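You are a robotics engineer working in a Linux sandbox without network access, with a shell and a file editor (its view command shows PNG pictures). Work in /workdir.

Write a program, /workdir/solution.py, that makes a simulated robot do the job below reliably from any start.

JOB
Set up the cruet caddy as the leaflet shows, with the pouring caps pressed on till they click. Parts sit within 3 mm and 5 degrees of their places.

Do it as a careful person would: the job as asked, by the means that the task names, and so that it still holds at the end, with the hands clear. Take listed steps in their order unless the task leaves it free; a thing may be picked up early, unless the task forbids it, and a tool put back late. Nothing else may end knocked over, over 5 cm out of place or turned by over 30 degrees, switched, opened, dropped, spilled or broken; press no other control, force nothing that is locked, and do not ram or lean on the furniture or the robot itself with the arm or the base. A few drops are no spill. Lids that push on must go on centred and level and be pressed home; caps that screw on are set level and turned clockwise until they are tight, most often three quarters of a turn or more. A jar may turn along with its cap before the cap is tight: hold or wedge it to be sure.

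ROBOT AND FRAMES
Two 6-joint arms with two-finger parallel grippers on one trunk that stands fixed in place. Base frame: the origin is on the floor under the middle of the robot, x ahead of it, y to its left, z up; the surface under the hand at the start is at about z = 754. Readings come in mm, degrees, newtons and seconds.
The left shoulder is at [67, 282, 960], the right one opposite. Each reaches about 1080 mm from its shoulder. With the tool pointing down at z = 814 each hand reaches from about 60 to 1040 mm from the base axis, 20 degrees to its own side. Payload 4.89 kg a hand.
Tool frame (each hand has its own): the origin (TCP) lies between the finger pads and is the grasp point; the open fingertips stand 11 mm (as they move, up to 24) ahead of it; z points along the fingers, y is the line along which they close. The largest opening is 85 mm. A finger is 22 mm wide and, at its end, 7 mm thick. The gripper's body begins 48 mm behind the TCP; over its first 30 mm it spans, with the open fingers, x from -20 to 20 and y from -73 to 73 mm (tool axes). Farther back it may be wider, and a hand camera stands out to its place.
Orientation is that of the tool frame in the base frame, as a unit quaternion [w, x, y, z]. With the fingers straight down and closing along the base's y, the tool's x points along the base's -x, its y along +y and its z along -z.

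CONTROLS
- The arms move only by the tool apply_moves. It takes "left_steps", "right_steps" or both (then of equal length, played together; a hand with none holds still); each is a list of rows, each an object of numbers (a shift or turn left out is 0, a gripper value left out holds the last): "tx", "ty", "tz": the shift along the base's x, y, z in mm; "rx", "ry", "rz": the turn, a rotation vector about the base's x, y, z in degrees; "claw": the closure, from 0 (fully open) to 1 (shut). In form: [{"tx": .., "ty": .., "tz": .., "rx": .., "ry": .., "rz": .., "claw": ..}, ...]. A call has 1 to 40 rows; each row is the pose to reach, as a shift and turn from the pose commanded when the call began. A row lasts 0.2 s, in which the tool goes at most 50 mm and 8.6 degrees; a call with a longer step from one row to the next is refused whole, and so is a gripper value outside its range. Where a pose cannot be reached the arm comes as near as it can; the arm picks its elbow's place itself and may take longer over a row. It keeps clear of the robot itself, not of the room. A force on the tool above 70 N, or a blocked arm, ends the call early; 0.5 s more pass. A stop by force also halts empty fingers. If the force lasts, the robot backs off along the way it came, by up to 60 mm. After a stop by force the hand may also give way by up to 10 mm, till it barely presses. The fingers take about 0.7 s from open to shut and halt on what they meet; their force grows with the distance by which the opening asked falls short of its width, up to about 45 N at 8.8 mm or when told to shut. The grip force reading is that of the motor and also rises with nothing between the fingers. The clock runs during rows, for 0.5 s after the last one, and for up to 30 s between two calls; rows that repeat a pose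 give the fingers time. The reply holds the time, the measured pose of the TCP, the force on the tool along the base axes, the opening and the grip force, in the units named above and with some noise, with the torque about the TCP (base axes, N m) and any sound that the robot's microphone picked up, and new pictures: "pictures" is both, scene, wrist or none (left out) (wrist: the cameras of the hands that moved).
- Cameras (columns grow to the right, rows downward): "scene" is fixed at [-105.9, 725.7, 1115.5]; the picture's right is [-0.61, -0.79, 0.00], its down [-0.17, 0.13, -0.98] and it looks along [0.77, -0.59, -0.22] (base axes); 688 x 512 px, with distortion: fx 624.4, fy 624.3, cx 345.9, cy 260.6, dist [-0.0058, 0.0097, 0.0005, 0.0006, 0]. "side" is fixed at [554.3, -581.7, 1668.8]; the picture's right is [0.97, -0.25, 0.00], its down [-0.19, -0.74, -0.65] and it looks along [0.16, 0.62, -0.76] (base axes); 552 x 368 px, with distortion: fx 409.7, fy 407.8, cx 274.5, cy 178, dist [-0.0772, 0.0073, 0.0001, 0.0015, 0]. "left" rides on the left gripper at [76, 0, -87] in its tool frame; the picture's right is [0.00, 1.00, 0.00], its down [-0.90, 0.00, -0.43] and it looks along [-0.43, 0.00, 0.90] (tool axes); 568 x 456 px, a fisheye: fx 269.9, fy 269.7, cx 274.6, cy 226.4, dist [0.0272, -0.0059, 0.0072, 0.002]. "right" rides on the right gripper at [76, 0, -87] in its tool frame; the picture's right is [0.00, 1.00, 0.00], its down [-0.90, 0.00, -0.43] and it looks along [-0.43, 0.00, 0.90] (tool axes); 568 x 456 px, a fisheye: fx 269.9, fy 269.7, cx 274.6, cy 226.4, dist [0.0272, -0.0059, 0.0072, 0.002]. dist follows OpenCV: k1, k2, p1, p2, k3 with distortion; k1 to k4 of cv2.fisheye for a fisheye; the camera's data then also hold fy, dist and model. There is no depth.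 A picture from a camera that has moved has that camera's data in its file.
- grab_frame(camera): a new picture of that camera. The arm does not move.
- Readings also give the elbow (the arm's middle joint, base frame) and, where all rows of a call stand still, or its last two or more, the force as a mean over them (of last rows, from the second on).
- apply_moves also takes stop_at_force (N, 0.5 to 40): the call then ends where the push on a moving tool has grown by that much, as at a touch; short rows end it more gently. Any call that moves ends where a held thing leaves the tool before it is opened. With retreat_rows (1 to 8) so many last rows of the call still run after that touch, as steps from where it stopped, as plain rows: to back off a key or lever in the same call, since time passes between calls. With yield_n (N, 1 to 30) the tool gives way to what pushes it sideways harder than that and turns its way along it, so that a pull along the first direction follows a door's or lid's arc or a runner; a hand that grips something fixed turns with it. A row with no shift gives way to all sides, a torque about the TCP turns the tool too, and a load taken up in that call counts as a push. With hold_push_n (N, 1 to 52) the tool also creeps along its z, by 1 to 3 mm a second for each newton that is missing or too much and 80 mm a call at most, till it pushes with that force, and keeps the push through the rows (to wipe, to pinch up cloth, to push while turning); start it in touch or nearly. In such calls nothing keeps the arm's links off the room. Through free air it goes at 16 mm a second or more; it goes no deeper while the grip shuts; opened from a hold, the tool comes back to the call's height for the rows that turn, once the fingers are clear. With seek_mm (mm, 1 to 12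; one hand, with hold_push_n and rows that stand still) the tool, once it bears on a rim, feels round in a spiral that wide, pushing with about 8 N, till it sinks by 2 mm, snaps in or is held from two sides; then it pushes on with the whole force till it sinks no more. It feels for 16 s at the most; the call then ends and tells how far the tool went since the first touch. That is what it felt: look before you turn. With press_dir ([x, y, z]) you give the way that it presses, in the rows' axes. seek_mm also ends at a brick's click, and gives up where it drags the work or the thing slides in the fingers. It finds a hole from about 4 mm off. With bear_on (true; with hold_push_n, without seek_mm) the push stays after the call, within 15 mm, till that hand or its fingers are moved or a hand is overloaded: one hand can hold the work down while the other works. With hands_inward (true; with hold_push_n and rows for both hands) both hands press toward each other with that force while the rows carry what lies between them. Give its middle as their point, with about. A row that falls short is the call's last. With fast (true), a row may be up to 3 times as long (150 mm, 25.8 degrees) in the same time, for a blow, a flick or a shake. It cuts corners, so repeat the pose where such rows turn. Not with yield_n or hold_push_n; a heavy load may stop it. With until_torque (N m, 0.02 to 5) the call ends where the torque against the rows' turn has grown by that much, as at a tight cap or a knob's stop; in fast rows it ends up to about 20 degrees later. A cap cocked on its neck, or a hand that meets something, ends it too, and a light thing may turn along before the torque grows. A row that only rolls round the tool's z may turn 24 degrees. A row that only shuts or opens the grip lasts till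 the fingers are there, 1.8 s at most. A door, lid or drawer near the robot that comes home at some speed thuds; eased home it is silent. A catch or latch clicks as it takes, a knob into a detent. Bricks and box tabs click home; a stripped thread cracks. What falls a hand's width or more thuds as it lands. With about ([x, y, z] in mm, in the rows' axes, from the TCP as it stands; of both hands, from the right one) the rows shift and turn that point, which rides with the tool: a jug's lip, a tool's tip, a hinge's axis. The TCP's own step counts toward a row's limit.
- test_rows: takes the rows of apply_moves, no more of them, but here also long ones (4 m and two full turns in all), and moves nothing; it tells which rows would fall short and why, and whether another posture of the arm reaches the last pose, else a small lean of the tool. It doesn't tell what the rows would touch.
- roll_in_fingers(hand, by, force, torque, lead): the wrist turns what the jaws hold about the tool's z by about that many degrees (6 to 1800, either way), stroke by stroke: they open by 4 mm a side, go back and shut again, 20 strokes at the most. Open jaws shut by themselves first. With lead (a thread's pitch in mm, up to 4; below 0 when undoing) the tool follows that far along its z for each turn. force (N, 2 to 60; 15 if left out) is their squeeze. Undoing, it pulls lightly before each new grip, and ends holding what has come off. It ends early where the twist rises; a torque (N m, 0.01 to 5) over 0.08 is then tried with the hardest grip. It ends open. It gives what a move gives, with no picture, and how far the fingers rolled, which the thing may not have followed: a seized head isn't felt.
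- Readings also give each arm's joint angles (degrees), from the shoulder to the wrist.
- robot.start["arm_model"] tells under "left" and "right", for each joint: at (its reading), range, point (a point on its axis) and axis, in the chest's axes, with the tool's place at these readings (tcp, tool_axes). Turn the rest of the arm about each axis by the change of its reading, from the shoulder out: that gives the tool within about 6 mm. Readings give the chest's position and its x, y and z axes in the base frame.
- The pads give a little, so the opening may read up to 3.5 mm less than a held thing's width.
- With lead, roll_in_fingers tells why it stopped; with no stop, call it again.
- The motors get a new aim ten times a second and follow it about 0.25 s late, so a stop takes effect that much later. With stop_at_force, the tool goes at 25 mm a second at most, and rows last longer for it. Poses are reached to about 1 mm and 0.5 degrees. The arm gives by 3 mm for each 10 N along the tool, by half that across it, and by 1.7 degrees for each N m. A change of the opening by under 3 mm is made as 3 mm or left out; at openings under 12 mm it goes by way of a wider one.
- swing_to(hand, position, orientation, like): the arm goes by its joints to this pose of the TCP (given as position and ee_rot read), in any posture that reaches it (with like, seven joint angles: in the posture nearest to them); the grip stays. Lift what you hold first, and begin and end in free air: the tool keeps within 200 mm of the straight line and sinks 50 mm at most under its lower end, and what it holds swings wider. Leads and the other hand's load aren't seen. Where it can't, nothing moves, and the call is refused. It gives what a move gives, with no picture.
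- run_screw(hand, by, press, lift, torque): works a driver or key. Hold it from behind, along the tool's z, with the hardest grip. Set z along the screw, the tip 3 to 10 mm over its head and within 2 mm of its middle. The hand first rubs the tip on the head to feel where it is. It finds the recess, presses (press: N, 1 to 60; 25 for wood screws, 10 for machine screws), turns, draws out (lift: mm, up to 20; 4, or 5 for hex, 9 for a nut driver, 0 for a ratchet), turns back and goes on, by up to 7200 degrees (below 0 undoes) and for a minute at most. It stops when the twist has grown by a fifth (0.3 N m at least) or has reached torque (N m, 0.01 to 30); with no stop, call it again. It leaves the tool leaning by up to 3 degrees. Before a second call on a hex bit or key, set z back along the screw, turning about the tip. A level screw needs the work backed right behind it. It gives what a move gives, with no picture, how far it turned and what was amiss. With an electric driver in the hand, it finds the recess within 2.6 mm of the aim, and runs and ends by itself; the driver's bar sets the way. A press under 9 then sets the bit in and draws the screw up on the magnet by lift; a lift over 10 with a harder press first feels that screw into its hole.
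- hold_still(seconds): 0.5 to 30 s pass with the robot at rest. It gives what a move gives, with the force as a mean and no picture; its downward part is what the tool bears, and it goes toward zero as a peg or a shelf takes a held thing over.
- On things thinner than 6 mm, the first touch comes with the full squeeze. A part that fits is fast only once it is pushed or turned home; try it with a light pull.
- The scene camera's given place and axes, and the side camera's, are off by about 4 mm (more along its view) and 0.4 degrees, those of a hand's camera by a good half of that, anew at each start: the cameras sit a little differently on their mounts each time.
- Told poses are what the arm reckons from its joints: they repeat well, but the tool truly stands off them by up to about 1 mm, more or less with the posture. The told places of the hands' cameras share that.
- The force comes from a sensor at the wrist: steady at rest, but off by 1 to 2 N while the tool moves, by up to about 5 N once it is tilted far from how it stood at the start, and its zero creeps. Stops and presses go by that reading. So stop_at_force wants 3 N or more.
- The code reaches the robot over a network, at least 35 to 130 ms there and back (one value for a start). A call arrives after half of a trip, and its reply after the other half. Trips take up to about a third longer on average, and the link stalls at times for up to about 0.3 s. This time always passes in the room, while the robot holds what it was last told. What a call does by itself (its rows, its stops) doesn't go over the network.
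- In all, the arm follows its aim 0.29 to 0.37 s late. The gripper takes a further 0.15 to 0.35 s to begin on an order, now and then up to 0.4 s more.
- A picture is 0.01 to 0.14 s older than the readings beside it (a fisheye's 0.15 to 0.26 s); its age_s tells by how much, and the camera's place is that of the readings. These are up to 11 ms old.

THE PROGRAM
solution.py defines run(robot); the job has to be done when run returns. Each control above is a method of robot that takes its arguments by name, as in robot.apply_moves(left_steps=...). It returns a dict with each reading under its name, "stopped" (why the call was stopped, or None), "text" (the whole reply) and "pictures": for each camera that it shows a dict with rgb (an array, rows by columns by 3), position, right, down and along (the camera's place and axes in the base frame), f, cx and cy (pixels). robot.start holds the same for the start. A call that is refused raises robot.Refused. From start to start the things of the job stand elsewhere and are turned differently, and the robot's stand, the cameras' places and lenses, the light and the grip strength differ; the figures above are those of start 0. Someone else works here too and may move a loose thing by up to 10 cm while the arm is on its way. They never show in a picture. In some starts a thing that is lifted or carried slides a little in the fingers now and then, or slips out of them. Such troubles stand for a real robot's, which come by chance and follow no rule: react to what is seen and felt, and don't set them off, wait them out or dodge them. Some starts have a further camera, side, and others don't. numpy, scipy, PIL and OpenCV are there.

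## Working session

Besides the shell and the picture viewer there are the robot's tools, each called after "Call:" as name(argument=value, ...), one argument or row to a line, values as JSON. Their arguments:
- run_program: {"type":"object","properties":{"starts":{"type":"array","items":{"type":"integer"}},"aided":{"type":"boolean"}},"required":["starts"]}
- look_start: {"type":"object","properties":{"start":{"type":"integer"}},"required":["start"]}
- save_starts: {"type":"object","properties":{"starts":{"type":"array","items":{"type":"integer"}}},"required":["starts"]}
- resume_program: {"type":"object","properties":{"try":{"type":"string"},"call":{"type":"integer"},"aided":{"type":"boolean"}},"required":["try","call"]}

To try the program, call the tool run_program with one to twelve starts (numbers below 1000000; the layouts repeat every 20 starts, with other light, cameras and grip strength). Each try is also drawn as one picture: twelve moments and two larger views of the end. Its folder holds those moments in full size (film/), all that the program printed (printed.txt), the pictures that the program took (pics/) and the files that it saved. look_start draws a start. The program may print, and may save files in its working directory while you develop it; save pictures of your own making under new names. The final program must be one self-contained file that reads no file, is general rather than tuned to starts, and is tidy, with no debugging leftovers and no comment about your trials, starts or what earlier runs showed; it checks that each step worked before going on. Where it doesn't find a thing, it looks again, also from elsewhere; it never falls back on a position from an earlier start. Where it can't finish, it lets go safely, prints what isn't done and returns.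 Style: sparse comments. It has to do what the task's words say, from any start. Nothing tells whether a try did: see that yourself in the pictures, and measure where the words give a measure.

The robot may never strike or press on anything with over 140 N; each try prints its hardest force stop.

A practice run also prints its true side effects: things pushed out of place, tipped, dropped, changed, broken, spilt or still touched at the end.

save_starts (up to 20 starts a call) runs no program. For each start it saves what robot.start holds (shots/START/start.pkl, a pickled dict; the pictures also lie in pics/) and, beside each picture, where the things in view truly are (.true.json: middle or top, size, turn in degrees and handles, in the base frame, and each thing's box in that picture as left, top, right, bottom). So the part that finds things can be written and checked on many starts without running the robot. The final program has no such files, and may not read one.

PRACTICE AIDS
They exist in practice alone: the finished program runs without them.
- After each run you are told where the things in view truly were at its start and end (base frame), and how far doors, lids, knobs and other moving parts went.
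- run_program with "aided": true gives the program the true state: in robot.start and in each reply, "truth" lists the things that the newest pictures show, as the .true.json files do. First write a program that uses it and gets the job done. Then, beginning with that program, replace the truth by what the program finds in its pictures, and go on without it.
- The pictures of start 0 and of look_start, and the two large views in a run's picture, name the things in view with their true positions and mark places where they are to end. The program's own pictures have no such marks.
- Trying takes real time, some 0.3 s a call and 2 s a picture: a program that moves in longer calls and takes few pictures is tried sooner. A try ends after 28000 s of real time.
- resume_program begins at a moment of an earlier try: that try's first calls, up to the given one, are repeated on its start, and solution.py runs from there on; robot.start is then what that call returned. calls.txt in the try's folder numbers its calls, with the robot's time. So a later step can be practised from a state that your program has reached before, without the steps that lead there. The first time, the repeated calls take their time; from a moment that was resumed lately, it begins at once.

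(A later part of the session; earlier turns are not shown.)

```bash
cd /workdir && cat src/p3_arm.py; cat src/debug.py build.sh lg.sh replay.py
```

```text
# ---------------------------------------------------------------- arms

DOWN = frame(ry=180)
OPEN = 85.0
FIRM, GENTLE = 10.0, 3.2  # how far under a thing's width the jaws are told to shut
FULL_SPAN = 803.0
BALL = unit(np.array([step for step in itertools.product((-1, 0, 1), repeat=3) if any(step)], float))


class Trouble(Exception):
    """A step did not go as it should."""


def between(a, b, part, spin=None):
    """A pose on the way from a to b, turning about the vertical by spin."""
    change = b @ inv(a)
    spin = yaw_of(change) if spin is None else spin
    lean = turn_of(frame(rz=-spin) @ change)
    pose = frame(rz=spin * part) @ frame(0, 0, 0, *(lean * part)) @ a
    pose[:3, 3] = a[:3, 3] + (b[:3, 3] - a[:3, 3]) * part
    return pose


def wide(grasp):
    return min(OPEN, grasp.width + (9 if grasp.cost == MAKESHIFT else 16))


def loose(grasp):
    return min(OPEN, max(13, grasp.width + 8))


class Arm:
    def __init__(self, robot, name):
        self.robot, self.name, self.side = robot, name, 1 if name == "left" else -1
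        self.reply = robot.start
        self.shoulder = np.add(robot.start["chest position"], robot.start["arm_model"][name]["point"][0])
        self.camera = Camera()
        self.held = None  # a Thing with its pose in the tool frame
        self.sighted = None  # its shape as the hand's camera saw it when it was taken
        self.source = None  # the pose from which it was taken
        self.grasp = None
        self.clicked = False

    @property
    def pose(self):
        w, x, y, z = self.reply[f"{self.name}_ee_rot"]
        return frame(*self.reply[f"{self.name}_position"], *Rotation.from_quat([x, y, z, w]).as_rotvec(degrees=True))

    @property
    def opening(self):
        return self.reply[f"{self.name}_grip_width"]

    @property
    def force(self):
        return np.array(self.reply.get(f"{self.name}_mean force") or self.reply[f"{self.name}_contact_force"])

    @property
    def grip_force(self):
        return self.reply[f"{self.name}_gripper_force"]

    @property
    def holds(self):
        width = self.grasp.width
        return self.grip_force > 1 and -min(4, width / 2) < self.opening - width < 3

    @property
    def hand(self):
        return Thing("other hand", hand_shape(round(self.opening), 2.5), pose=self.pose)

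    def check_load(self):
        if not self.holds:
            raise Trouble(f"the {self.held.name} has slipped out")

    def load(self, tool):
        return [self.held.at(tool @ self.held.pose)] if self.held else []

    def posture(self, tool):
        """The span from shoulder to wrist, the bearing of the arm and the roll of the last joint."""
        wrist = tool[:3, 3] - 242 * tool[:3, 2] - self.shoulder
        bearing = np.arctan2(wrist[1], wrist[0]) + self.side * np.arcsin(min(1, 134 / norm(wrist[:2])))
        ahead = np.array([np.cos(bearing), np.sin(bearing), 0])
        link = np.cross(tool[:3, 2], np.cross(UP, ahead))
        joint = wrist - 100 * unit(link)
        roll = np.arctan2(-link @ tool[:3, 1], -link @ tool[:3, 0]) if norm(link) > 0.4 else np.pi
        return np.hypot(joint @ ahead, joint[2]), np.degrees(bearing), np.degrees(roll)

    def reaches(self, tool):
        span, _, roll = self.posture(tool)
        return 210 < span <= FULL_SPAN and abs(roll) < 166

    def within_reach(self, tool):
        inward = unit((self.shoulder - tool[:3, 3]) * (1, 1, 0))
        for _ in range(150):
            if self.posture(tool)[0] <= FULL_SPAN:
                break
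            tool = moved(tool, 3 * inward)
        return tool

    def body(self, tool, opening):
        """Points on the hand and the wrist."""
        bearing = np.radians(self.posture(tool)[1])
        aside = np.array([-np.sin(bearing), np.cos(bearing), 0])
        wrist = tool[:3, 3] - 242 * tool[:3, 2]
        joint = wrist - 100 * unit(np.cross(tool[:3, 2], aside))
        balls = np.array([wrist, joint, joint + 67 * self.side * aside, joint + 134 * self.side * aside])
        return np.vstack([apply(tool, hand_shape(round(opening)).skin), *(balls[:, None] + 65 * BALL)])

    def line(self, start, end, step=44.0, turn=7.6):
        """Poses from start to end, easing in and out, turning the way that the last joint allows."""
        (_, bearing, roll), (_, new_bearing, new_roll) = self.posture(start), self.posture(end)
        spin = yaw_of(end @ inv(start))
        spin += 360 * round((new_roll - roll + new_bearing - bearing - spin) / 360)
        sweep = np.hypot(spin, norm(turn_of(frame(rz=-spin) @ end @ inv(start))))
        count = int(max(norm(end[:3, 3] - start[:3, 3]) / step, sweep / turn)) + 3
        for rows in (count, 2 * count):
            speeds = np.minimum(np.minimum(np.arange(rows) + 1, rows - np.arange(rows)), 3)
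            poses = [between(start, end, part, spin) for part in np.cumsum(speeds) / speeds.sum()]
            if all(self.posture(pose)[0] < FULL_SPAN + 6 for pose in poses):
                return poses
        return [self.within_reach(pose) for pose in poses]

    def drive(self, poses, opening=None, **options):
        """Runs through the poses; tells whether it got to the end."""
        base = self.pose
        for done in range(0, len(poses), 40):
            rows = []
            for pose in poses[done:done + 40]:
                values = np.r_[pose[:3, 3] - base[:3, 3], turn_of(pose @ inv(base))]
                rows.append(dict(zip(("tx", "ty", "tz", "rx", "ry", "rz"), values.tolist())))
                if opening is not None:
                    rows[-1]["claw"] = float(np.clip(1 - opening / OPEN, 0, 1))
            try:
                self.reply = self.robot.apply_moves(**{f"{self.name}_steps": rows}, **options)
            except self.robot.Refused as refusal:
                raise Trouble(f"a move was refused: {refusal}") from None
            self.clicked |= any(sound in str(self.reply.get("heard")) for sound in ("snap", "click"))
            if self.reply["stopped"]:
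                return False
            base = pose
        return True

    def follow(self, poses, opening=None, **options):
        if not self.drive(poses, opening, **options) or norm(self.pose[:3, 3] - poses[-1][:3, 3]) > 12:
            raise Trouble(f"the {self.name} arm fell short: {self.reply['stopped']}")

    def go(self, end, step=30.0):
        self.follow(self.line(self.pose, end, step))

    def lift(self, by, step=12.0):
        self.go(self.within_reach(raised(self.pose, by)), step)

    def feel(self, direction, legs, force=6):
        """Moves by legs of (distance, mm a row) until something pushes back; tells whether it did."""
        ways = [0.0]
        for way, step in legs:
            if way > ways[-1]:
                ways += list(np.linspace(ways[-1], way, 2 + int((way - ways[-1]) / step))[1:])
        return not self.drive([moved(self.pose, way * direction) for way in ways[1:]], stop_at_force=force)

    def grip(self, opening):
        self.drive([self.pose] * 4, opening)

    def pinch(self, grasp):
        """Shuts on the grasp no harder than it allows; tells whether the jaws hold something that wide."""
        self.grasp, opening = grasp, grasp.width
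        # Jaws that run into card dent it, so they first shut only till they touch.
        while grasp.squeeze == GENTLE and opening > grasp.width - 4:
            opening -= 1
            self.grip(wide(grasp))
            self.grip(opening)
            if self.grip_force > 0.25:
                break
        self.grip(opening - grasp.squeeze)
        return self.holds

    def release(self):
        self.held = None
        self.grip(max(loose(self.grasp), self.opening + 8))
        self.go(self.within_reach(self.pose @ frame(z=-self.grasp.headroom)), 12)

    def look(self):
        self.drive([self.pose], pictures="wrist")
        return View(self.camera, self.reply["pictures"][self.name], self.pose, self.opening, self.load(self.pose))


import pickle, traceback, time as _time
_LINES = []
_REC = []
def _fmt(a):
    if isinstance(a, np.ndarray) and a.shape == (4, 4):
        return '<' + ' '.join('%.2f' % v for v in a[:3, 3]) + ' | ' + ' '.join('%.2f' % v for v in turn_of(a)) + '>'
    if isinstance(a, (np.ndarray, tuple, list)):
        return '(' + ' '.join(_fmt(v) for v in a) + ')'
    if isinstance(a, (float, np.floating)):
        return '%.2f' % a
    return str(a)
def LOG(*a):
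    _LINES.append('[%d] ' % len(_REC) + ' '.join(_fmt(v) for v in a))
class _Spy:
    def __init__(s, r):
        s._r = r; s.start = r.start; s.Refused = r.Refused
    def __getattr__(s, n):
        def f(**k):
            r = getattr(s._r, n)(**k)
            c = dict(r)
            if c.get('pictures'):
                c['pictures'] = {h: dict(p, rgb=cv2.imencode('.png', np.asarray(p['rgb']))[1]) for h, p in r['pictures'].items()}
            _REC.append((n, k, c))
            if c.get('pictures'):
                _STATE[len(_REC)] = ([_pack(t) for t in _JOB[0].others()], {a.name: a.held and _pack(a.held) for a in _JOB[0].arms})
            x = {a: b for a, b in r.items() if b and a not in ('pictures', 'text', 'truth', 'time', 'stops so far') and not a.startswith(('left', 'right', 'chest', 'stopped '))}
            if 'stopped' in x: x['stopped'] = x['stopped'][:75]
            if x: LOG('  *', x)
            return r
        return f
_run, _init, _JOB, _STATE = run, Job.__init__, [], {}
_NM = {id(v): k for k, v in list(globals().items()) if isinstance(v, Shape)}
_pack = lambda t: (t.name, _NM.get(id(t.shape)), t.colour, t.pose)
Job.__init__ = lambda s, r: _JOB.insert(0, s) or _init(s, r)
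def run(robot):
    t0 = _time.process_time()
    try:
        _run(_Spy(robot))
    except Exception:
        LOG(traceback.format_exc()); print(traceback.format_exc()[-600:])
    LOG('cpu', _time.process_time() - t0)
    open('log.txt', 'w').write('\n'.join(_LINES) + '\n')
    pickle.dump((robot.start, _REC), open('rec.pkl', 'wb'))
    pickle.dump((_STATE, {a.name: (a.camera.fix, a.camera.zoom, a.camera.mounts) for a in _JOB[0].arms}, _JOB[0].table), open('state.pkl', 'wb'))
cat src/p1_geom.py src/p2_vision.py src/p3_arm.py src/p4_job.py "$@" src/debug.py > solution.py; python3 -c "
import solution"
awk -F'[][]' -v a=$2 -v b=$3 '$2>=a && $2<=b' runs/$1/log.txt | grep -v -E "standing|changed by as much" | cut -c1-140
"""Feeds the pictures of a release run to the logging build, with a robot that moves perfectly."""
import sys,glob,json,pickle,os
src=os.environ.get('SRC','src')
exec(''.join(open(f'{src}/{p}.py').read() for p in ('p1_geom','p2_vision','p3_arm','p4_job','debug')))
cv2.setNumThreads(1)
np.set_printoptions(precision=2,suppress=True,linewidth=170)
class Done(BaseException): pass
class Fake:
    class Refused(Exception): pass
    def __init__(s,d,like,upto):
        s.start,rec=pickle.load(open(f'runs/{like}/rec.pkl','rb'));s.r=dict(s.start);s.upto=upto
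        s.pics=[p for p in sorted(glob.glob(f'runs/{d}/pics/*.png')) if '/000_' not in p];s.mount={}
        for h in ('left','right'):
            c=Camera()
            for n,k,r in rec:
                p=(r.get('pictures') or {}).get(h)
                if p: s.r=r;c.mounts.append(inv(s.tool(h))@s.cam(p))
            s.mount[h]=c.mount
        s.r=dict(s.start)
    def cam(s,p): return frame(*p['position'],*turn_of(np.c_[p['right'],p['down'],p['along']]))
    def tool(s,h):
        w,x,y,z=s.r[h+'_ee_rot'];return frame(*s.r[h+'_position'],*Rotation.from_quat([x,y,z,w]).as_rotvec(degrees=True))
    def put(s,h,T):
        x,y,z,w=Rotation.from_matrix(T[:3,:3]).as_quat();s.r[h+'_ee_rot']=[w,x,y,z];s.r[h+'_position']=list(T[:3,3])
    def apply_moves(s,**k):
        h='left' if 'left_steps' in k else 'right';row=k[h+'_steps'][-1];s.r=dict(s.r,stopped=None)
        s.put(h,moved(s.tool(h),[row[a] for a in ('tx','ty','tz')],[row[a] for a in ('rx','ry','rz')]))
        if 'claw' in row:
            a=[a for a in _JOB[0].arms if a.name==h][0];w=85*(1-row['claw']);g=a.grasp.width if a.grasp else 0
            s.r[h+'_grip_width']=max(w,g);s.r[h+'_gripper_force']=20.*(w<g)
        if k.get('pictures'):
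            f=s.pics.pop(0);n=int(f.split('/')[-1][:3])
            if n>s.upto or h not in f: raise Done(f)
            p=json.load(open(f[:-3]+'json'));p['rgb']=cv2.imread(f)[...,::-1];T=s.cam(p)@inv(s.mount[h])
            LOG('pic',n,h,inv(s.tool(h))@T);s.put(h,T);s.r['pictures']={h:p}
        return s.r
def replay(d,like,upto):
    global VIEWS
    VIEWS=[];look=Arm.look
    def spy(a): v=look(a);VIEWS.append(v);return v
    Arm.look=spy
    try: _run(Fake(d,like,upto))
    except Done as e: print('end',e)
    Arm.look=look
    return _JOB[0],VIEWS
if __name__=='__main__':
    replay(sys.argv[1],sys.argv[2],int(sys.argv[3]));print('\n'.join(_LINES))
```

```bash
cd /workdir && ls runs/037_start233/pics | grep png | tr '\n' ' '; echo; sed -n 330,420p runs/037_start233/calls.txt | cut -c1-200
```

```text
000_left.png 000_right.png 000_scene.png 000_side.png 006_right.png 009_right.png 011_right.png 014_right.png 018_left.png 020_left.png 023_left.png 025_left.png 028_left.png 030_left.png 033_left.png 037_right.png 040_right.png 043_right.png 047_left.png 050_left.png 055_left.png 061_left.png 063_right.png 067_left.png 076_left.png 078_left.png 081_left.png 083_left.png 086_left.png 090_left.png 095_left.png 098_right.png 101_left.png 109_left.png 112_left.png 114_left.png 116_left.png 119_left.png 123_left.png 128_left.png 130_right.png 134_left.png 141_left.png 143_left.png 145_left.png 148_left.png 150_left.png 155_left.png 159_left.png 161_left.png 171_left.png 173_left.png 175_left.png 178_right.png 181_right.png 185_right.png 190_right.png 192_right.png 201_right.png 203_right.png 206_right.png 209_right.png 211_right.png 215_right.png 219_right.png 222_right.png 236_right.png 238_right.png 240_right.png 242_right.png 244_right.png 249_right.png 253_right.png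 255_right.png 270_right.png 272_right.png 276_right.png 278_right.png 280_right.png 284_right.png 289_right.png 291_right.png 299_right.png 301_right.png 304_right.png 306_right.png 308_right.png 314_right.png 318_right.png 321_right.png 329_right.png 331_right.png 333_right.png 336_right.png 338_right.png 342_right.png 346_right.png 348_right.png 357_right.png 359_right.png 361_right.png 364_left.png 366_left.png 370_left.png 373_left.png 382_left.png 384_left.png 386_left.png 388_left.png 390_left.png 395_left.png 398_left.png 406_left.png 408_left.png 410_left.png 412_left.png 414_left.png 419_left.png 422_left.png 430_left.png 432_left.png 434_left.png 436_left.png 438_left.png 443_left.png 446_left.png 454_left.png 456_left.png 458_left.png 460_left.png 462_left.png 467_left.png 470_left.png 478_left.png 480_left.png 482_left.png 484_left.png 486_left.png 490_left.png 493_left.png 502_left.png 504_left.png 506_left.png 508_left.png 510_left.png 514_left.png 517_left.png 526_left.png 528_left.png 530_left.png 532_left.png 534_left.png 538_left.png 541_left.png 549_left.png 552_left.png 554_left.png 556_left.png 558_left.png 562_left.png 565_left.png 573_left.png 575_left.png 577_left.png 579_left.png 582_left.png 586_left.png 589_left.png 597_left.png 599_left.png 601_left.png 603_left.png 605_left.png 609_left.png 612_left.png 621_left.png 623_left.png 625_left.png 627_left.png 629_left.png 633_left.png 636_left.png 644_left.png 646_left.png 648_left.png 651_left.png 653_left.png 657_left.png 660_left.png 668_left.png 670_left.png 672_left.png 
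330 766.5 s apply_moves
331 768.5 s apply_moves
332 770.2 s apply_moves
333 771.5 s apply_moves
334 773.9 s apply_moves
335 774.8 s apply_moves
336 778.5 s apply_moves
337 779.5 s apply_moves
338 783.2 s apply_moves
339 784.1 s apply_moves
340 789.8 s apply_moves
341 790.8 s apply_moves
342 794.5 s apply_moves
343 795.5 s apply_moves
344 798.4 s apply_moves
345 800.2 s apply_moves
346 802.3 s apply_moves
347 803.2 s apply_moves
348 804.6 s apply_moves
349 805.9 s apply_moves
350 806.8 s apply_moves
351 808.2 s apply_moves
352 810.7 s apply_moves
353 812.0 s apply_moves
354 814.0 s apply_moves
355 815.7 s apply_moves
356 817.0 s apply_moves
357 819.4 s apply_moves
358 820.3 s apply_moves
359 823.8 s apply_moves
360 824.8 s apply_moves
361 828.3 s apply_moves
362 829.2 s apply_moves
363 834.9 s apply_moves
364 835.9 s apply_moves
365 839.6 s apply_moves
366 840.5 s apply_moves
367 843.3 s apply_moves
368 845.0 s apply_moves
369 847.2 s apply_moves
370 848.1 s apply_moves
371 849.5 s apply_moves
372 850.8 s apply_moves
373 851.7 s apply_moves
374 853.1 s apply_moves
375 855.6 s apply_moves
376 856.9 s apply_moves
377 858.8 s apply_moves
378 860.6 s apply_moves
379 861.9 s apply_moves
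380 864.2 s apply_moves
381 865.1 s apply_moves
382 868.7 s apply_moves
383 869.6 s apply_moves
384 873.4 s apply_moves
385 874.3 s apply_moves
386 880.0 s apply_moves
387 880.9 s apply_moves
388 884.7 s apply_moves
389 885.6 s apply_moves
390 888.4 s apply_moves
391 890.1 s apply_moves
392 892.2 s apply_moves
393 893.2 s apply_moves
394 894.5 s apply_moves
395 895.8 s apply_moves
396 896.8 s apply_moves
397 898.2 s apply_moves
398 900.6 s apply_moves
399 901.9 s apply_moves
400 903.9 s apply_moves
401 905.6 s apply_moves
402 906.9 s apply_moves
403 909.2 s apply_moves
404 910.2 s apply_moves
405 913.7 s apply_moves
406 914.6 s apply_moves
407 918.4 s apply_moves
408 919.3 s apply_moves
409 925.0 s apply_moves
410 925.9 s apply_moves
411 929.7 s apply_moves
412 930.6 s apply_moves
413 933.2 s apply_moves
414 935.0 s apply_moves
415 937.1 s apply_moves
416 938.0 s apply_moves
417 939.4 s apply_moves
418 940.7 s apply_moves
419 941.6 s apply_moves
420 943.0 s apply_moves
```

View /workdir/runs/037_start233/film.png

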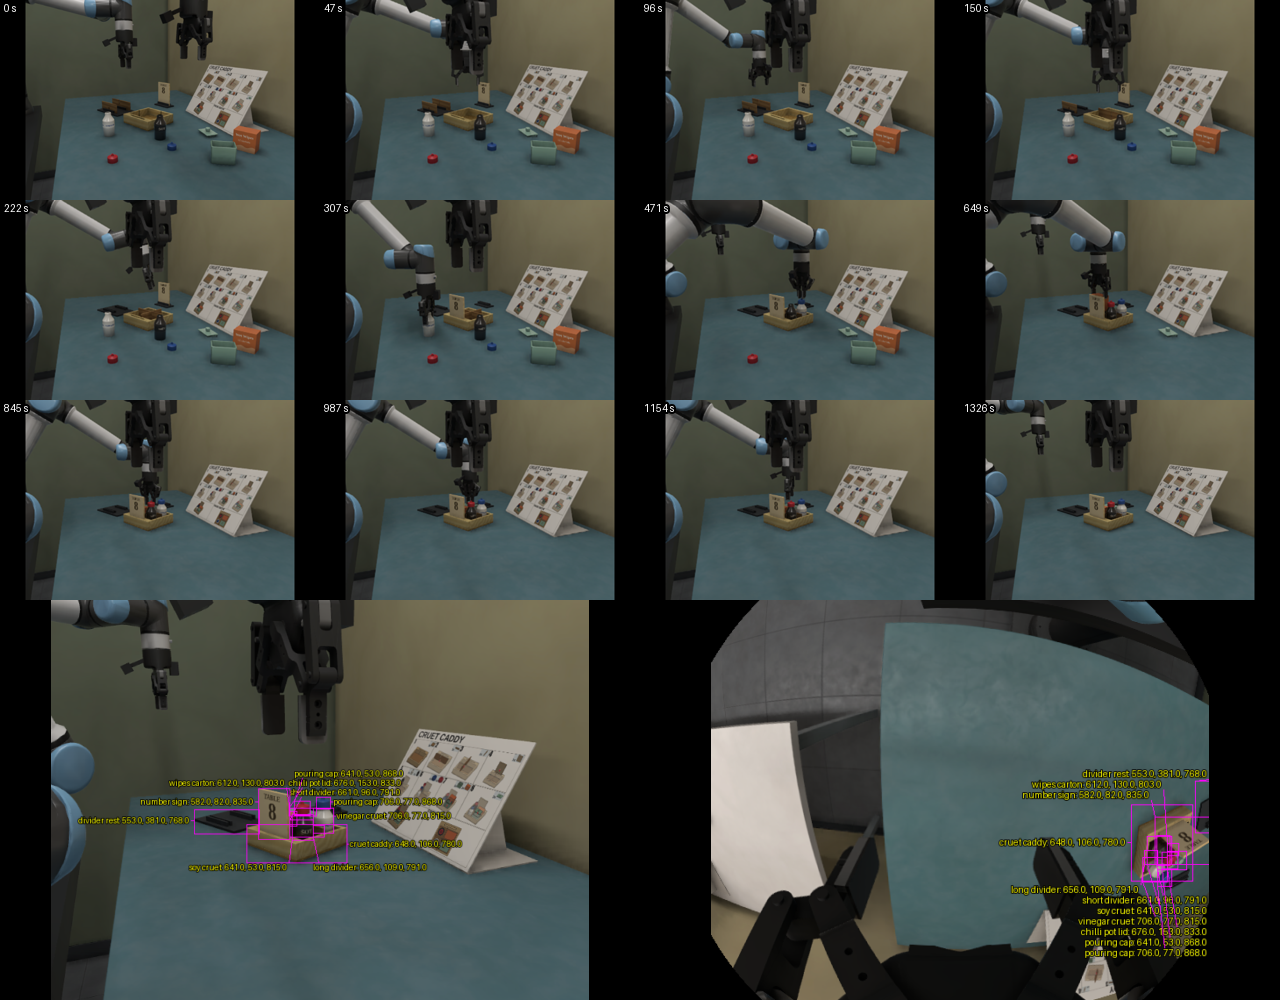

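```bash
cd /workdir && cat > t_sheet.py <<'E'
import sys,glob,cv2,numpy as np
d=sys.argv[1];ims=[]
for n in sys.argv[2:]:
    f=glob.glob(f'runs/{d}/pics/{int(n):03d}_*.png')[0];im=cv2.imread(f)[60:400,110:450]
    im=cv2.resize(im,None,fx=1.2,fy=1.2);im=np.clip(im*1.4,0,255).astype(np.uint8);cv2.putText(im,n,(5,20),0,0.7,(0,255,255),2);ims.append(im)
while len(ims)%4: ims.append(ims[0]*0)
cv2.imwrite('v/a.png',np.vstack([np.hstack(ims[i:i+4]) for i in range(0,len(ims),4)]))
E
python3 t_sheet.py 037_start233 301 331 338 342 346 348 359 366 370 373 384 395
```

```text
(no output)
```

View /workdir/v/a.png

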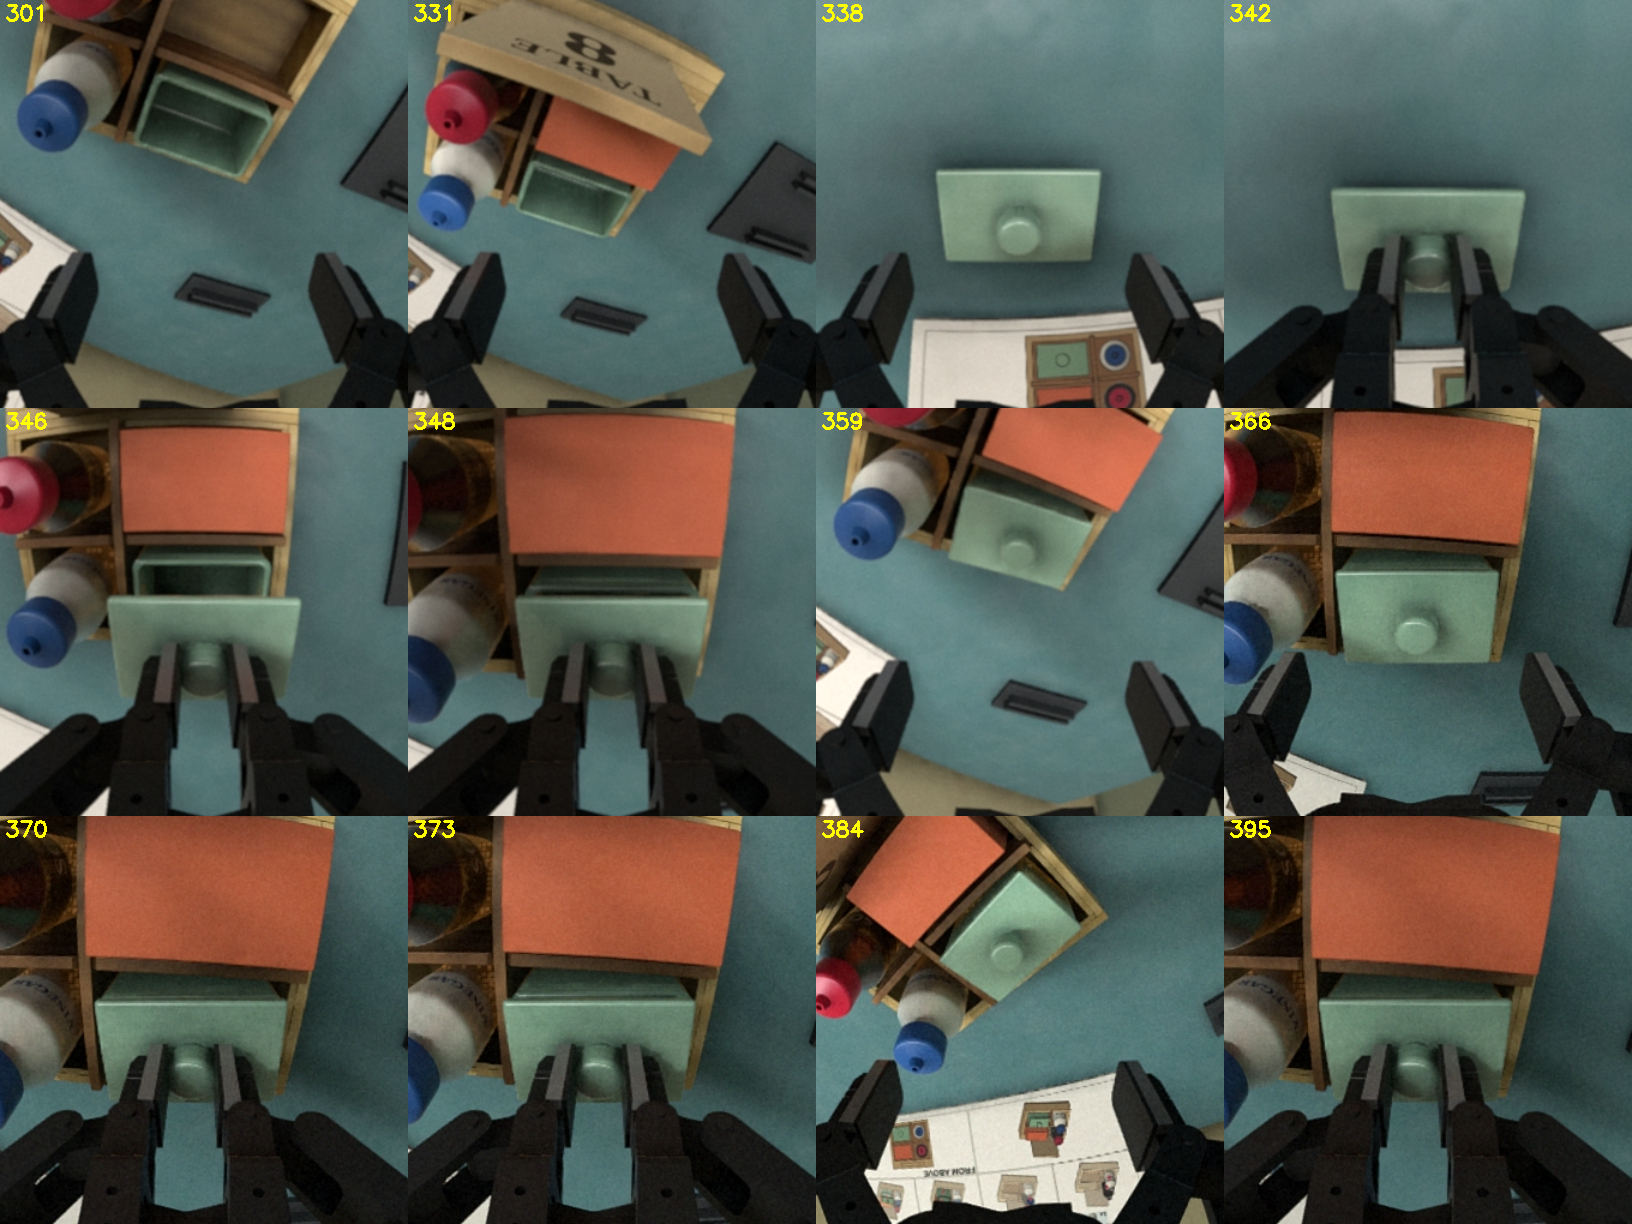

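```bash
cd /workdir && cp -r src src_v37 && sh build.sh && echo ok
```

```text
ok
```

Call:
run_program(
  starts=[224,233],
  aided=true,
)

```text
start 224: the program ran to its end; ended at 876 s after 351 calls; force stops 0; side effects: none; picture: runs/038_start224/film.png
truly, at the start (base frame, mm): cruet caddy middle [492.0, 70.0, 773.0], turned -117.0 degrees; long divider middle [711.0, 446.0, 784.0], turned -97.0 degrees; short divider middle [627.0, 456.0, 784.0], turned -97.0 degrees; number sign middle [834.0, 295.0, 828.0], turned -127.0 degrees; soy cruet middle [790.0, 175.0, 800.0], turned 91.0 degrees; vinegar cruet middle [792.0, -92.0, 800.0], turned 95.0 degrees; chilli pot middle [860.0, -17.0, 780.0], turned -179.0 degrees; chilli pot lid middle [818.0, -294.0, 764.0], turned 79.0 degrees; wipes carton middle [682.0, -239.0, 787.0], turned 148.0 degrees; pouring cap middle [655.0, 249.0, 763.0], turned 114.0 degrees; pouring cap middle [517.0, -243.0, 763.0], turned 95.0 degrees; divider rest middle [669.0, 451.0, 761.0], turned -97.0 degrees; sign rest middle [834.0, 295.0, 761.0], turned -127.0 degrees
truly, at the end (base frame, mm): cruet caddy middle [492.0, 70.0, 773.0], turned -117.0 degrees; long divider middle [484.0, 74.0, 784.0], turned -117.0 degrees; short divider middle [490.0, 86.0, 784.0], turned 153.0 degrees; number sign middle [555.0, 38.0, 828.0], turned -117.0 degrees; soy cruet middle [535.0, 101.0, 808.0], turned 79.0 degrees; vinegar cruet middle [475.0, 132.0, 808.0], turned 128.0 degrees; chilli pot middle [438.0, 59.0, 788.0], turned -117.0 degrees; chilli pot lid middle [438.0, 59.0, 825.0], turned 63.0 degrees; wipes carton middle [498.0, 29.0, 795.0], turned 64.0 degrees; pouring cap middle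 [535.0, 101.0, 861.0], turned 87.0 degrees; pouring cap middle [475.0, 132.0, 861.0], turned 112.0 degrees; divider rest middle [669.0, 451.0, 761.0], turned -97.0 degrees
Trying again: the left arm fell short: stopped in row 7 (left hand): the held thing left the tool; the commanded pose is now the measured one
The caddy is set up.

start 233: the program ran to its end; ended at 1071 s after 432 calls; force stops 0; side effects: none; picture: runs/038_start233/film.png
truly, at the start (base frame, mm): cruet caddy middle [648.0, 106.0, 780.0], turned 110.0 degrees; long divider middle [592.0, 397.0, 791.0], turned -67.0 degrees; short divider middle [515.0, 364.0, 791.0], turned -67.0 degrees; number sign middle [864.0, 371.0, 835.0], turned -73.0 degrees; soy cruet middle [616.0, -98.0, 807.0], turned 117.0 degrees; vinegar cruet middle [437.0, 31.0, 807.0], turned -112.0 degrees; chilli pot middle [718.0, -355.0, 787.0], turned -35.0 degrees; chilli pot lid middle [819.0, -143.0, 772.0], turned -96.0 degrees; wipes carton middle [854.0, -322.0, 795.0], turned 116.0 degrees; pouring cap middle [396.0, -200.0, 770.0], turned -170.0 degrees; pouring cap middle [613.0, -204.0, 770.0], turned 169.0 degrees; divider rest middle [553.0, 381.0, 768.0], turned -67.0 degrees
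truly, at the end (base frame, mm): cruet caddy middle [648.0, 106.0, 780.0], turned 110.0 degrees; long divider middle [657.0, 110.0, 791.0], turned 110.0 degrees; short divider middle [662.0, 97.0, 791.0], turned 20.0 degrees; number sign middle [582.0, 82.0, 835.0], turned -69.0 degrees; soy cruet middle [641.0, 53.0, 815.0], turned 123.0 degrees; vinegar cruet middle [705.0, 76.0, 815.0], turned -106.0 degrees; chilli pot middle [677.0, 154.0, 795.0], turned 114.0 degrees; chilli pot lid middle [676.0, 154.0, 833.0], turned -66.0 degrees; wipes carton middle [613.0, 129.0, 803.0], turned 111.0 degrees; pouring cap middle [641.0, 53.0, 868.0], turned -165.0 degrees; pouring cap middle [705.0, 76.0, 868.0], turned -170.0 degrees; divider rest middle [554.0, 381.0, 768.0], turned -67.0 degrees
Trying again: the left arm fell short: stopped in row 7 (left hand): the held thing left the tool; the commanded pose is now the measured one
Trying again: the short divider is not where it was
The caddy is set up.
```

```bash
cd /workdir && n=$(grep -n "== chilli pot" runs/038_start233/log.txt | head -1 | cut -d: -f1); tail -n +$n runs/038_start233/log.txt | grep -v -E "standing|changed by as much|height" | cut -c1-170 | head -90
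```

```text
[311] == chilli pot 52 ((18.45 right 4 0.00 0.01))
[313] track chilli pot <-0.00 0.41 -0.24 | -0.00 -0.00 -0.08> 0.90
[315] track chilli pot <0.09 -0.11 0.32 | 0.00 -0.00 -0.21> 0.86
[319] grip 4.10 25.80
[319] held 0.67
[323] load <0.00 -0.01 0.60 | -0.00 -0.51 0.00> 0.63 0.63
[323] track caddy <-0.02 0.32 -0.05 | -0.00 0.00 0.04> 0.97
[325] load <0.04 -0.01 -3.25 | -0.00 -0.40 0.00> 0.57 0.60
[325] SLID <0.11 -0.02 -2.71 | -0.00 -1.58 0.00>
[325] track caddy <-0.16 -0.12 0.15 | -0.00 0.00 -0.03> 0.95
[328] lowered 1.72 <-0.34 -0.15 1.72 | -0.07 0.41 0.18>
[337] track caddy <0.21 -0.22 -0.29 | -0.00 -0.00 0.05> 0.89
[337] track chilli pot <1.45 -0.04 0.00 | -0.00 0.00 0.33> 0.85
[337] sits chilli pot <32.55 -43.46 8.00 | 0.00 0.00 -179.67> <1.45 -0.04 0.00 | -0.00 0.00 0.33>
[337] == wipes carton 52 ((37.91 right 80 0.00 0.00))
[339] track wipes carton <0.11 -0.10 -0.78 | -0.01 0.00 0.12> 0.98
[341] track wipes carton <0.27 -0.30 -0.34 | -0.01 0.00 -0.00> 0.98
[347] grip 78.90 8.40
[347] held 0.93
[351] load <0.01 -0.00 -0.09 | -0.00 -0.01 -0.00> 0.96 0.96
[351] track caddy <-0.09 0.14 0.11 | -0.00 0.00 0.04> 0.92
[353] load <0.01 -0.01 -0.03 | -0.00 0.11 0.00> 0.95 0.95
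[353] track caddy <0.26 -0.45 -0.11 | -0.00 -0.00 0.03> 0.96
[356] lowered -0.56 <-0.29 0.02 -0.56 | 0.13 0.21 0.07>
[365] track caddy <-0.14 0.49 0.01 | -0.00 -0.00 -0.07> 0.79
[365] track wipes carton <-0.49 0.43 -0.00 | 0.00 -0.00 0.41> 0.96
[365] sits wipes carton <33.51 24.93 8.00 | 0.00 -0.00 0.41> <-0.49 0.43 -0.00 | 0.00 -0.00 0.41>
[365] == pot lid 7 ((10.24 right 21 0.00 0.00))
[367] track pot lid <0.33 0.01 0.28 | -0.00 0.00 0.16> 0.94
[369] track pot lid <0.10 -0.02 0.42 | -0.00 -0.00 -0.22> 0.82
[373] grip 20.00 25.70
[373] held 0.64
[377] load <0.00 -0.01 0.73 | -0.00 -0.00 0.00> 0.61 0.61
[377] track caddy <0.13 0.08 -0.19 | -0.00 0.00 0.05> 0.92
[379] load <-0.00 -0.00 -0.87 | -0.00 0.00 0.00> 0.61 0.61
[379] track caddy <0.16 -0.21 -0.23 | -0.00 -0.00 -0.06> 0.93
[381] lowered 6.73 <-0.06 -0.21 6.73 | 0.20 0.02 -0.06>
[383] lowered 6.53 <-1.17 -0.12 6.53 | 0.22 0.13 -0.06>
[385] lowered 6.33 <-0.52 -0.37 6.33 | 0.22 0.13 0.06>
[387] lowered 6.43 <-0.32 1.07 6.43 | 0.20 0.02 0.06>
[389] lowered 6.63 <0.53 0.21 6.63 | 0.20 0.02 0.06>
[391] lowered 0.53 <-1.37 -0.37 0.53 | 0.22 0.13 0.06>
[401] track caddy <-0.29 -0.05 0.02 | -0.00 0.00 0.02> 0.82
[401] track pot lid <-1.82 -0.79 0.00 | 0.00 -0.00 3.83> 0.88
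[401] sits pot lid <32.18 -44.31 61.01 | 0.00 -0.00 4.16> <-0.37 -0.84 0.00 | 0.00 -0.00 3.83>
[401] == pot lid 0 ((8.74 left 21 0.00 0.00))
[404] track pot lid <-0.63 -0.68 -0.00 | -0.00 0.00 0.03> 0.92
[406] track pot lid <-0.04 0.12 0.00 | -0.00 -0.00 0.05> 0.88
[410] grip 19.70 22.10
[410] held 0.75
[413] load <-0.00 0.01 0.00 | 0.00 -0.00 -0.00> 0.85 0.85
[413] track caddy <0.50 0.94 -0.13 | -0.00 0.00 0.06> 0.81
[415] lowered 0.11 <0.11 -0.08 0.11 | -0.30 -0.14 0.14>
[425] track caddy <0.07 -0.01 -0.10 | -0.00 0.01 -0.06> 0.85
[425] track pot lid <-0.63 -0.56 -0.00 | 0.00 -0.00 -0.21> 0.85
[425] sits pot lid <34.59 -42.90 61.00 | 0.00 0.00 -176.05> <-2.50 -1.23 -0.00 | 0.00 -0.00 -0.21>
[431] track caddy <-0.10 -0.04 0.10 | -0.00 0.00 -0.00> 0.90
[431] track short divider <0.05 0.04 -0.00 | 0.00 0.00 -0.09> 0.87
[431] sits short divider <-13.77 -9.86 7.99 | 0.00 0.00 -90.21> <0.36 0.23 -0.01 | -0.00 0.00 -0.21>
[431] track number sign <-0.14 0.08 -0.00 | -0.00 -0.00 -0.00> 0.95
[431] sits number sign <0.55 70.75 8.00 | 0.00 -0.00 -179.86> <-0.55 -0.75 -0.00 | 0.00 0.00 0.14>
[431] track blue cap <-0.11 -0.05 -0.00 | -0.00 -0.00 0.00> 0.84
[431] sits blue cap <-48.01 -43.53 97.99 | -0.00 0.00 105.00> <-0.11 -0.05 -0.00 | -0.00 -0.00 -0.00>
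[431] track red cap <0.08 0.17 -0.00 | 0.00 -0.00 0.00> 0.82
[431] sits red cap <-47.59 24.96 97.99 | -0.00 0.00 -90.00> <0.08 0.17 -0.00 | 0.00 -0.00 -0.00>
[431] track wipes carton <0.24 0.04 -0.01 | 0.00 -0.00 -0.13> 0.95
[431] sits wipes carton <33.75 24.97 7.99 | 0.00 -0.00 0.28> <-0.25 0.47 -0.01 | 0.00 -0.00 0.28>
[431] track pot lid <-0.43 0.33 0.00 | -0.00 -0.00 -0.17> 0.93
[431] sits pot lid <35.04 -43.20 61.01 | 0.00 0.00 -176.22> <-0.43 0.33 0.00 | -0.00 -0.00 -0.17>
[432] cpu 114.28
```

```bash
cd /workdir && (timeout 560 python3 replay.py 037_start233 038_start233 440 > r233.txt 2>&1 &  timeout 560 python3 replay.py 037_start224 038_start224 30 > r224.txt 2>&1; wait); n=$(grep -n "== chilli pot" r233.txt | head -1 | cut -d: -f1); head -3 r233.txt; tail -n +$n r233.txt | grep -v -E "standing|changed by as much|height|pic |track caddy" | cut -c1-170 | head -70
```

```text
end runs/037_start233/pics/076_left.png
[0] pic 6 right <-0.10 0.22 -0.27 | 0.18 -0.03 0.03>
[0] pic 9 right <-0.01 -0.11 0.57 | -0.23 -0.03 -0.20>tail: invalid number of lines: ‘+’
```

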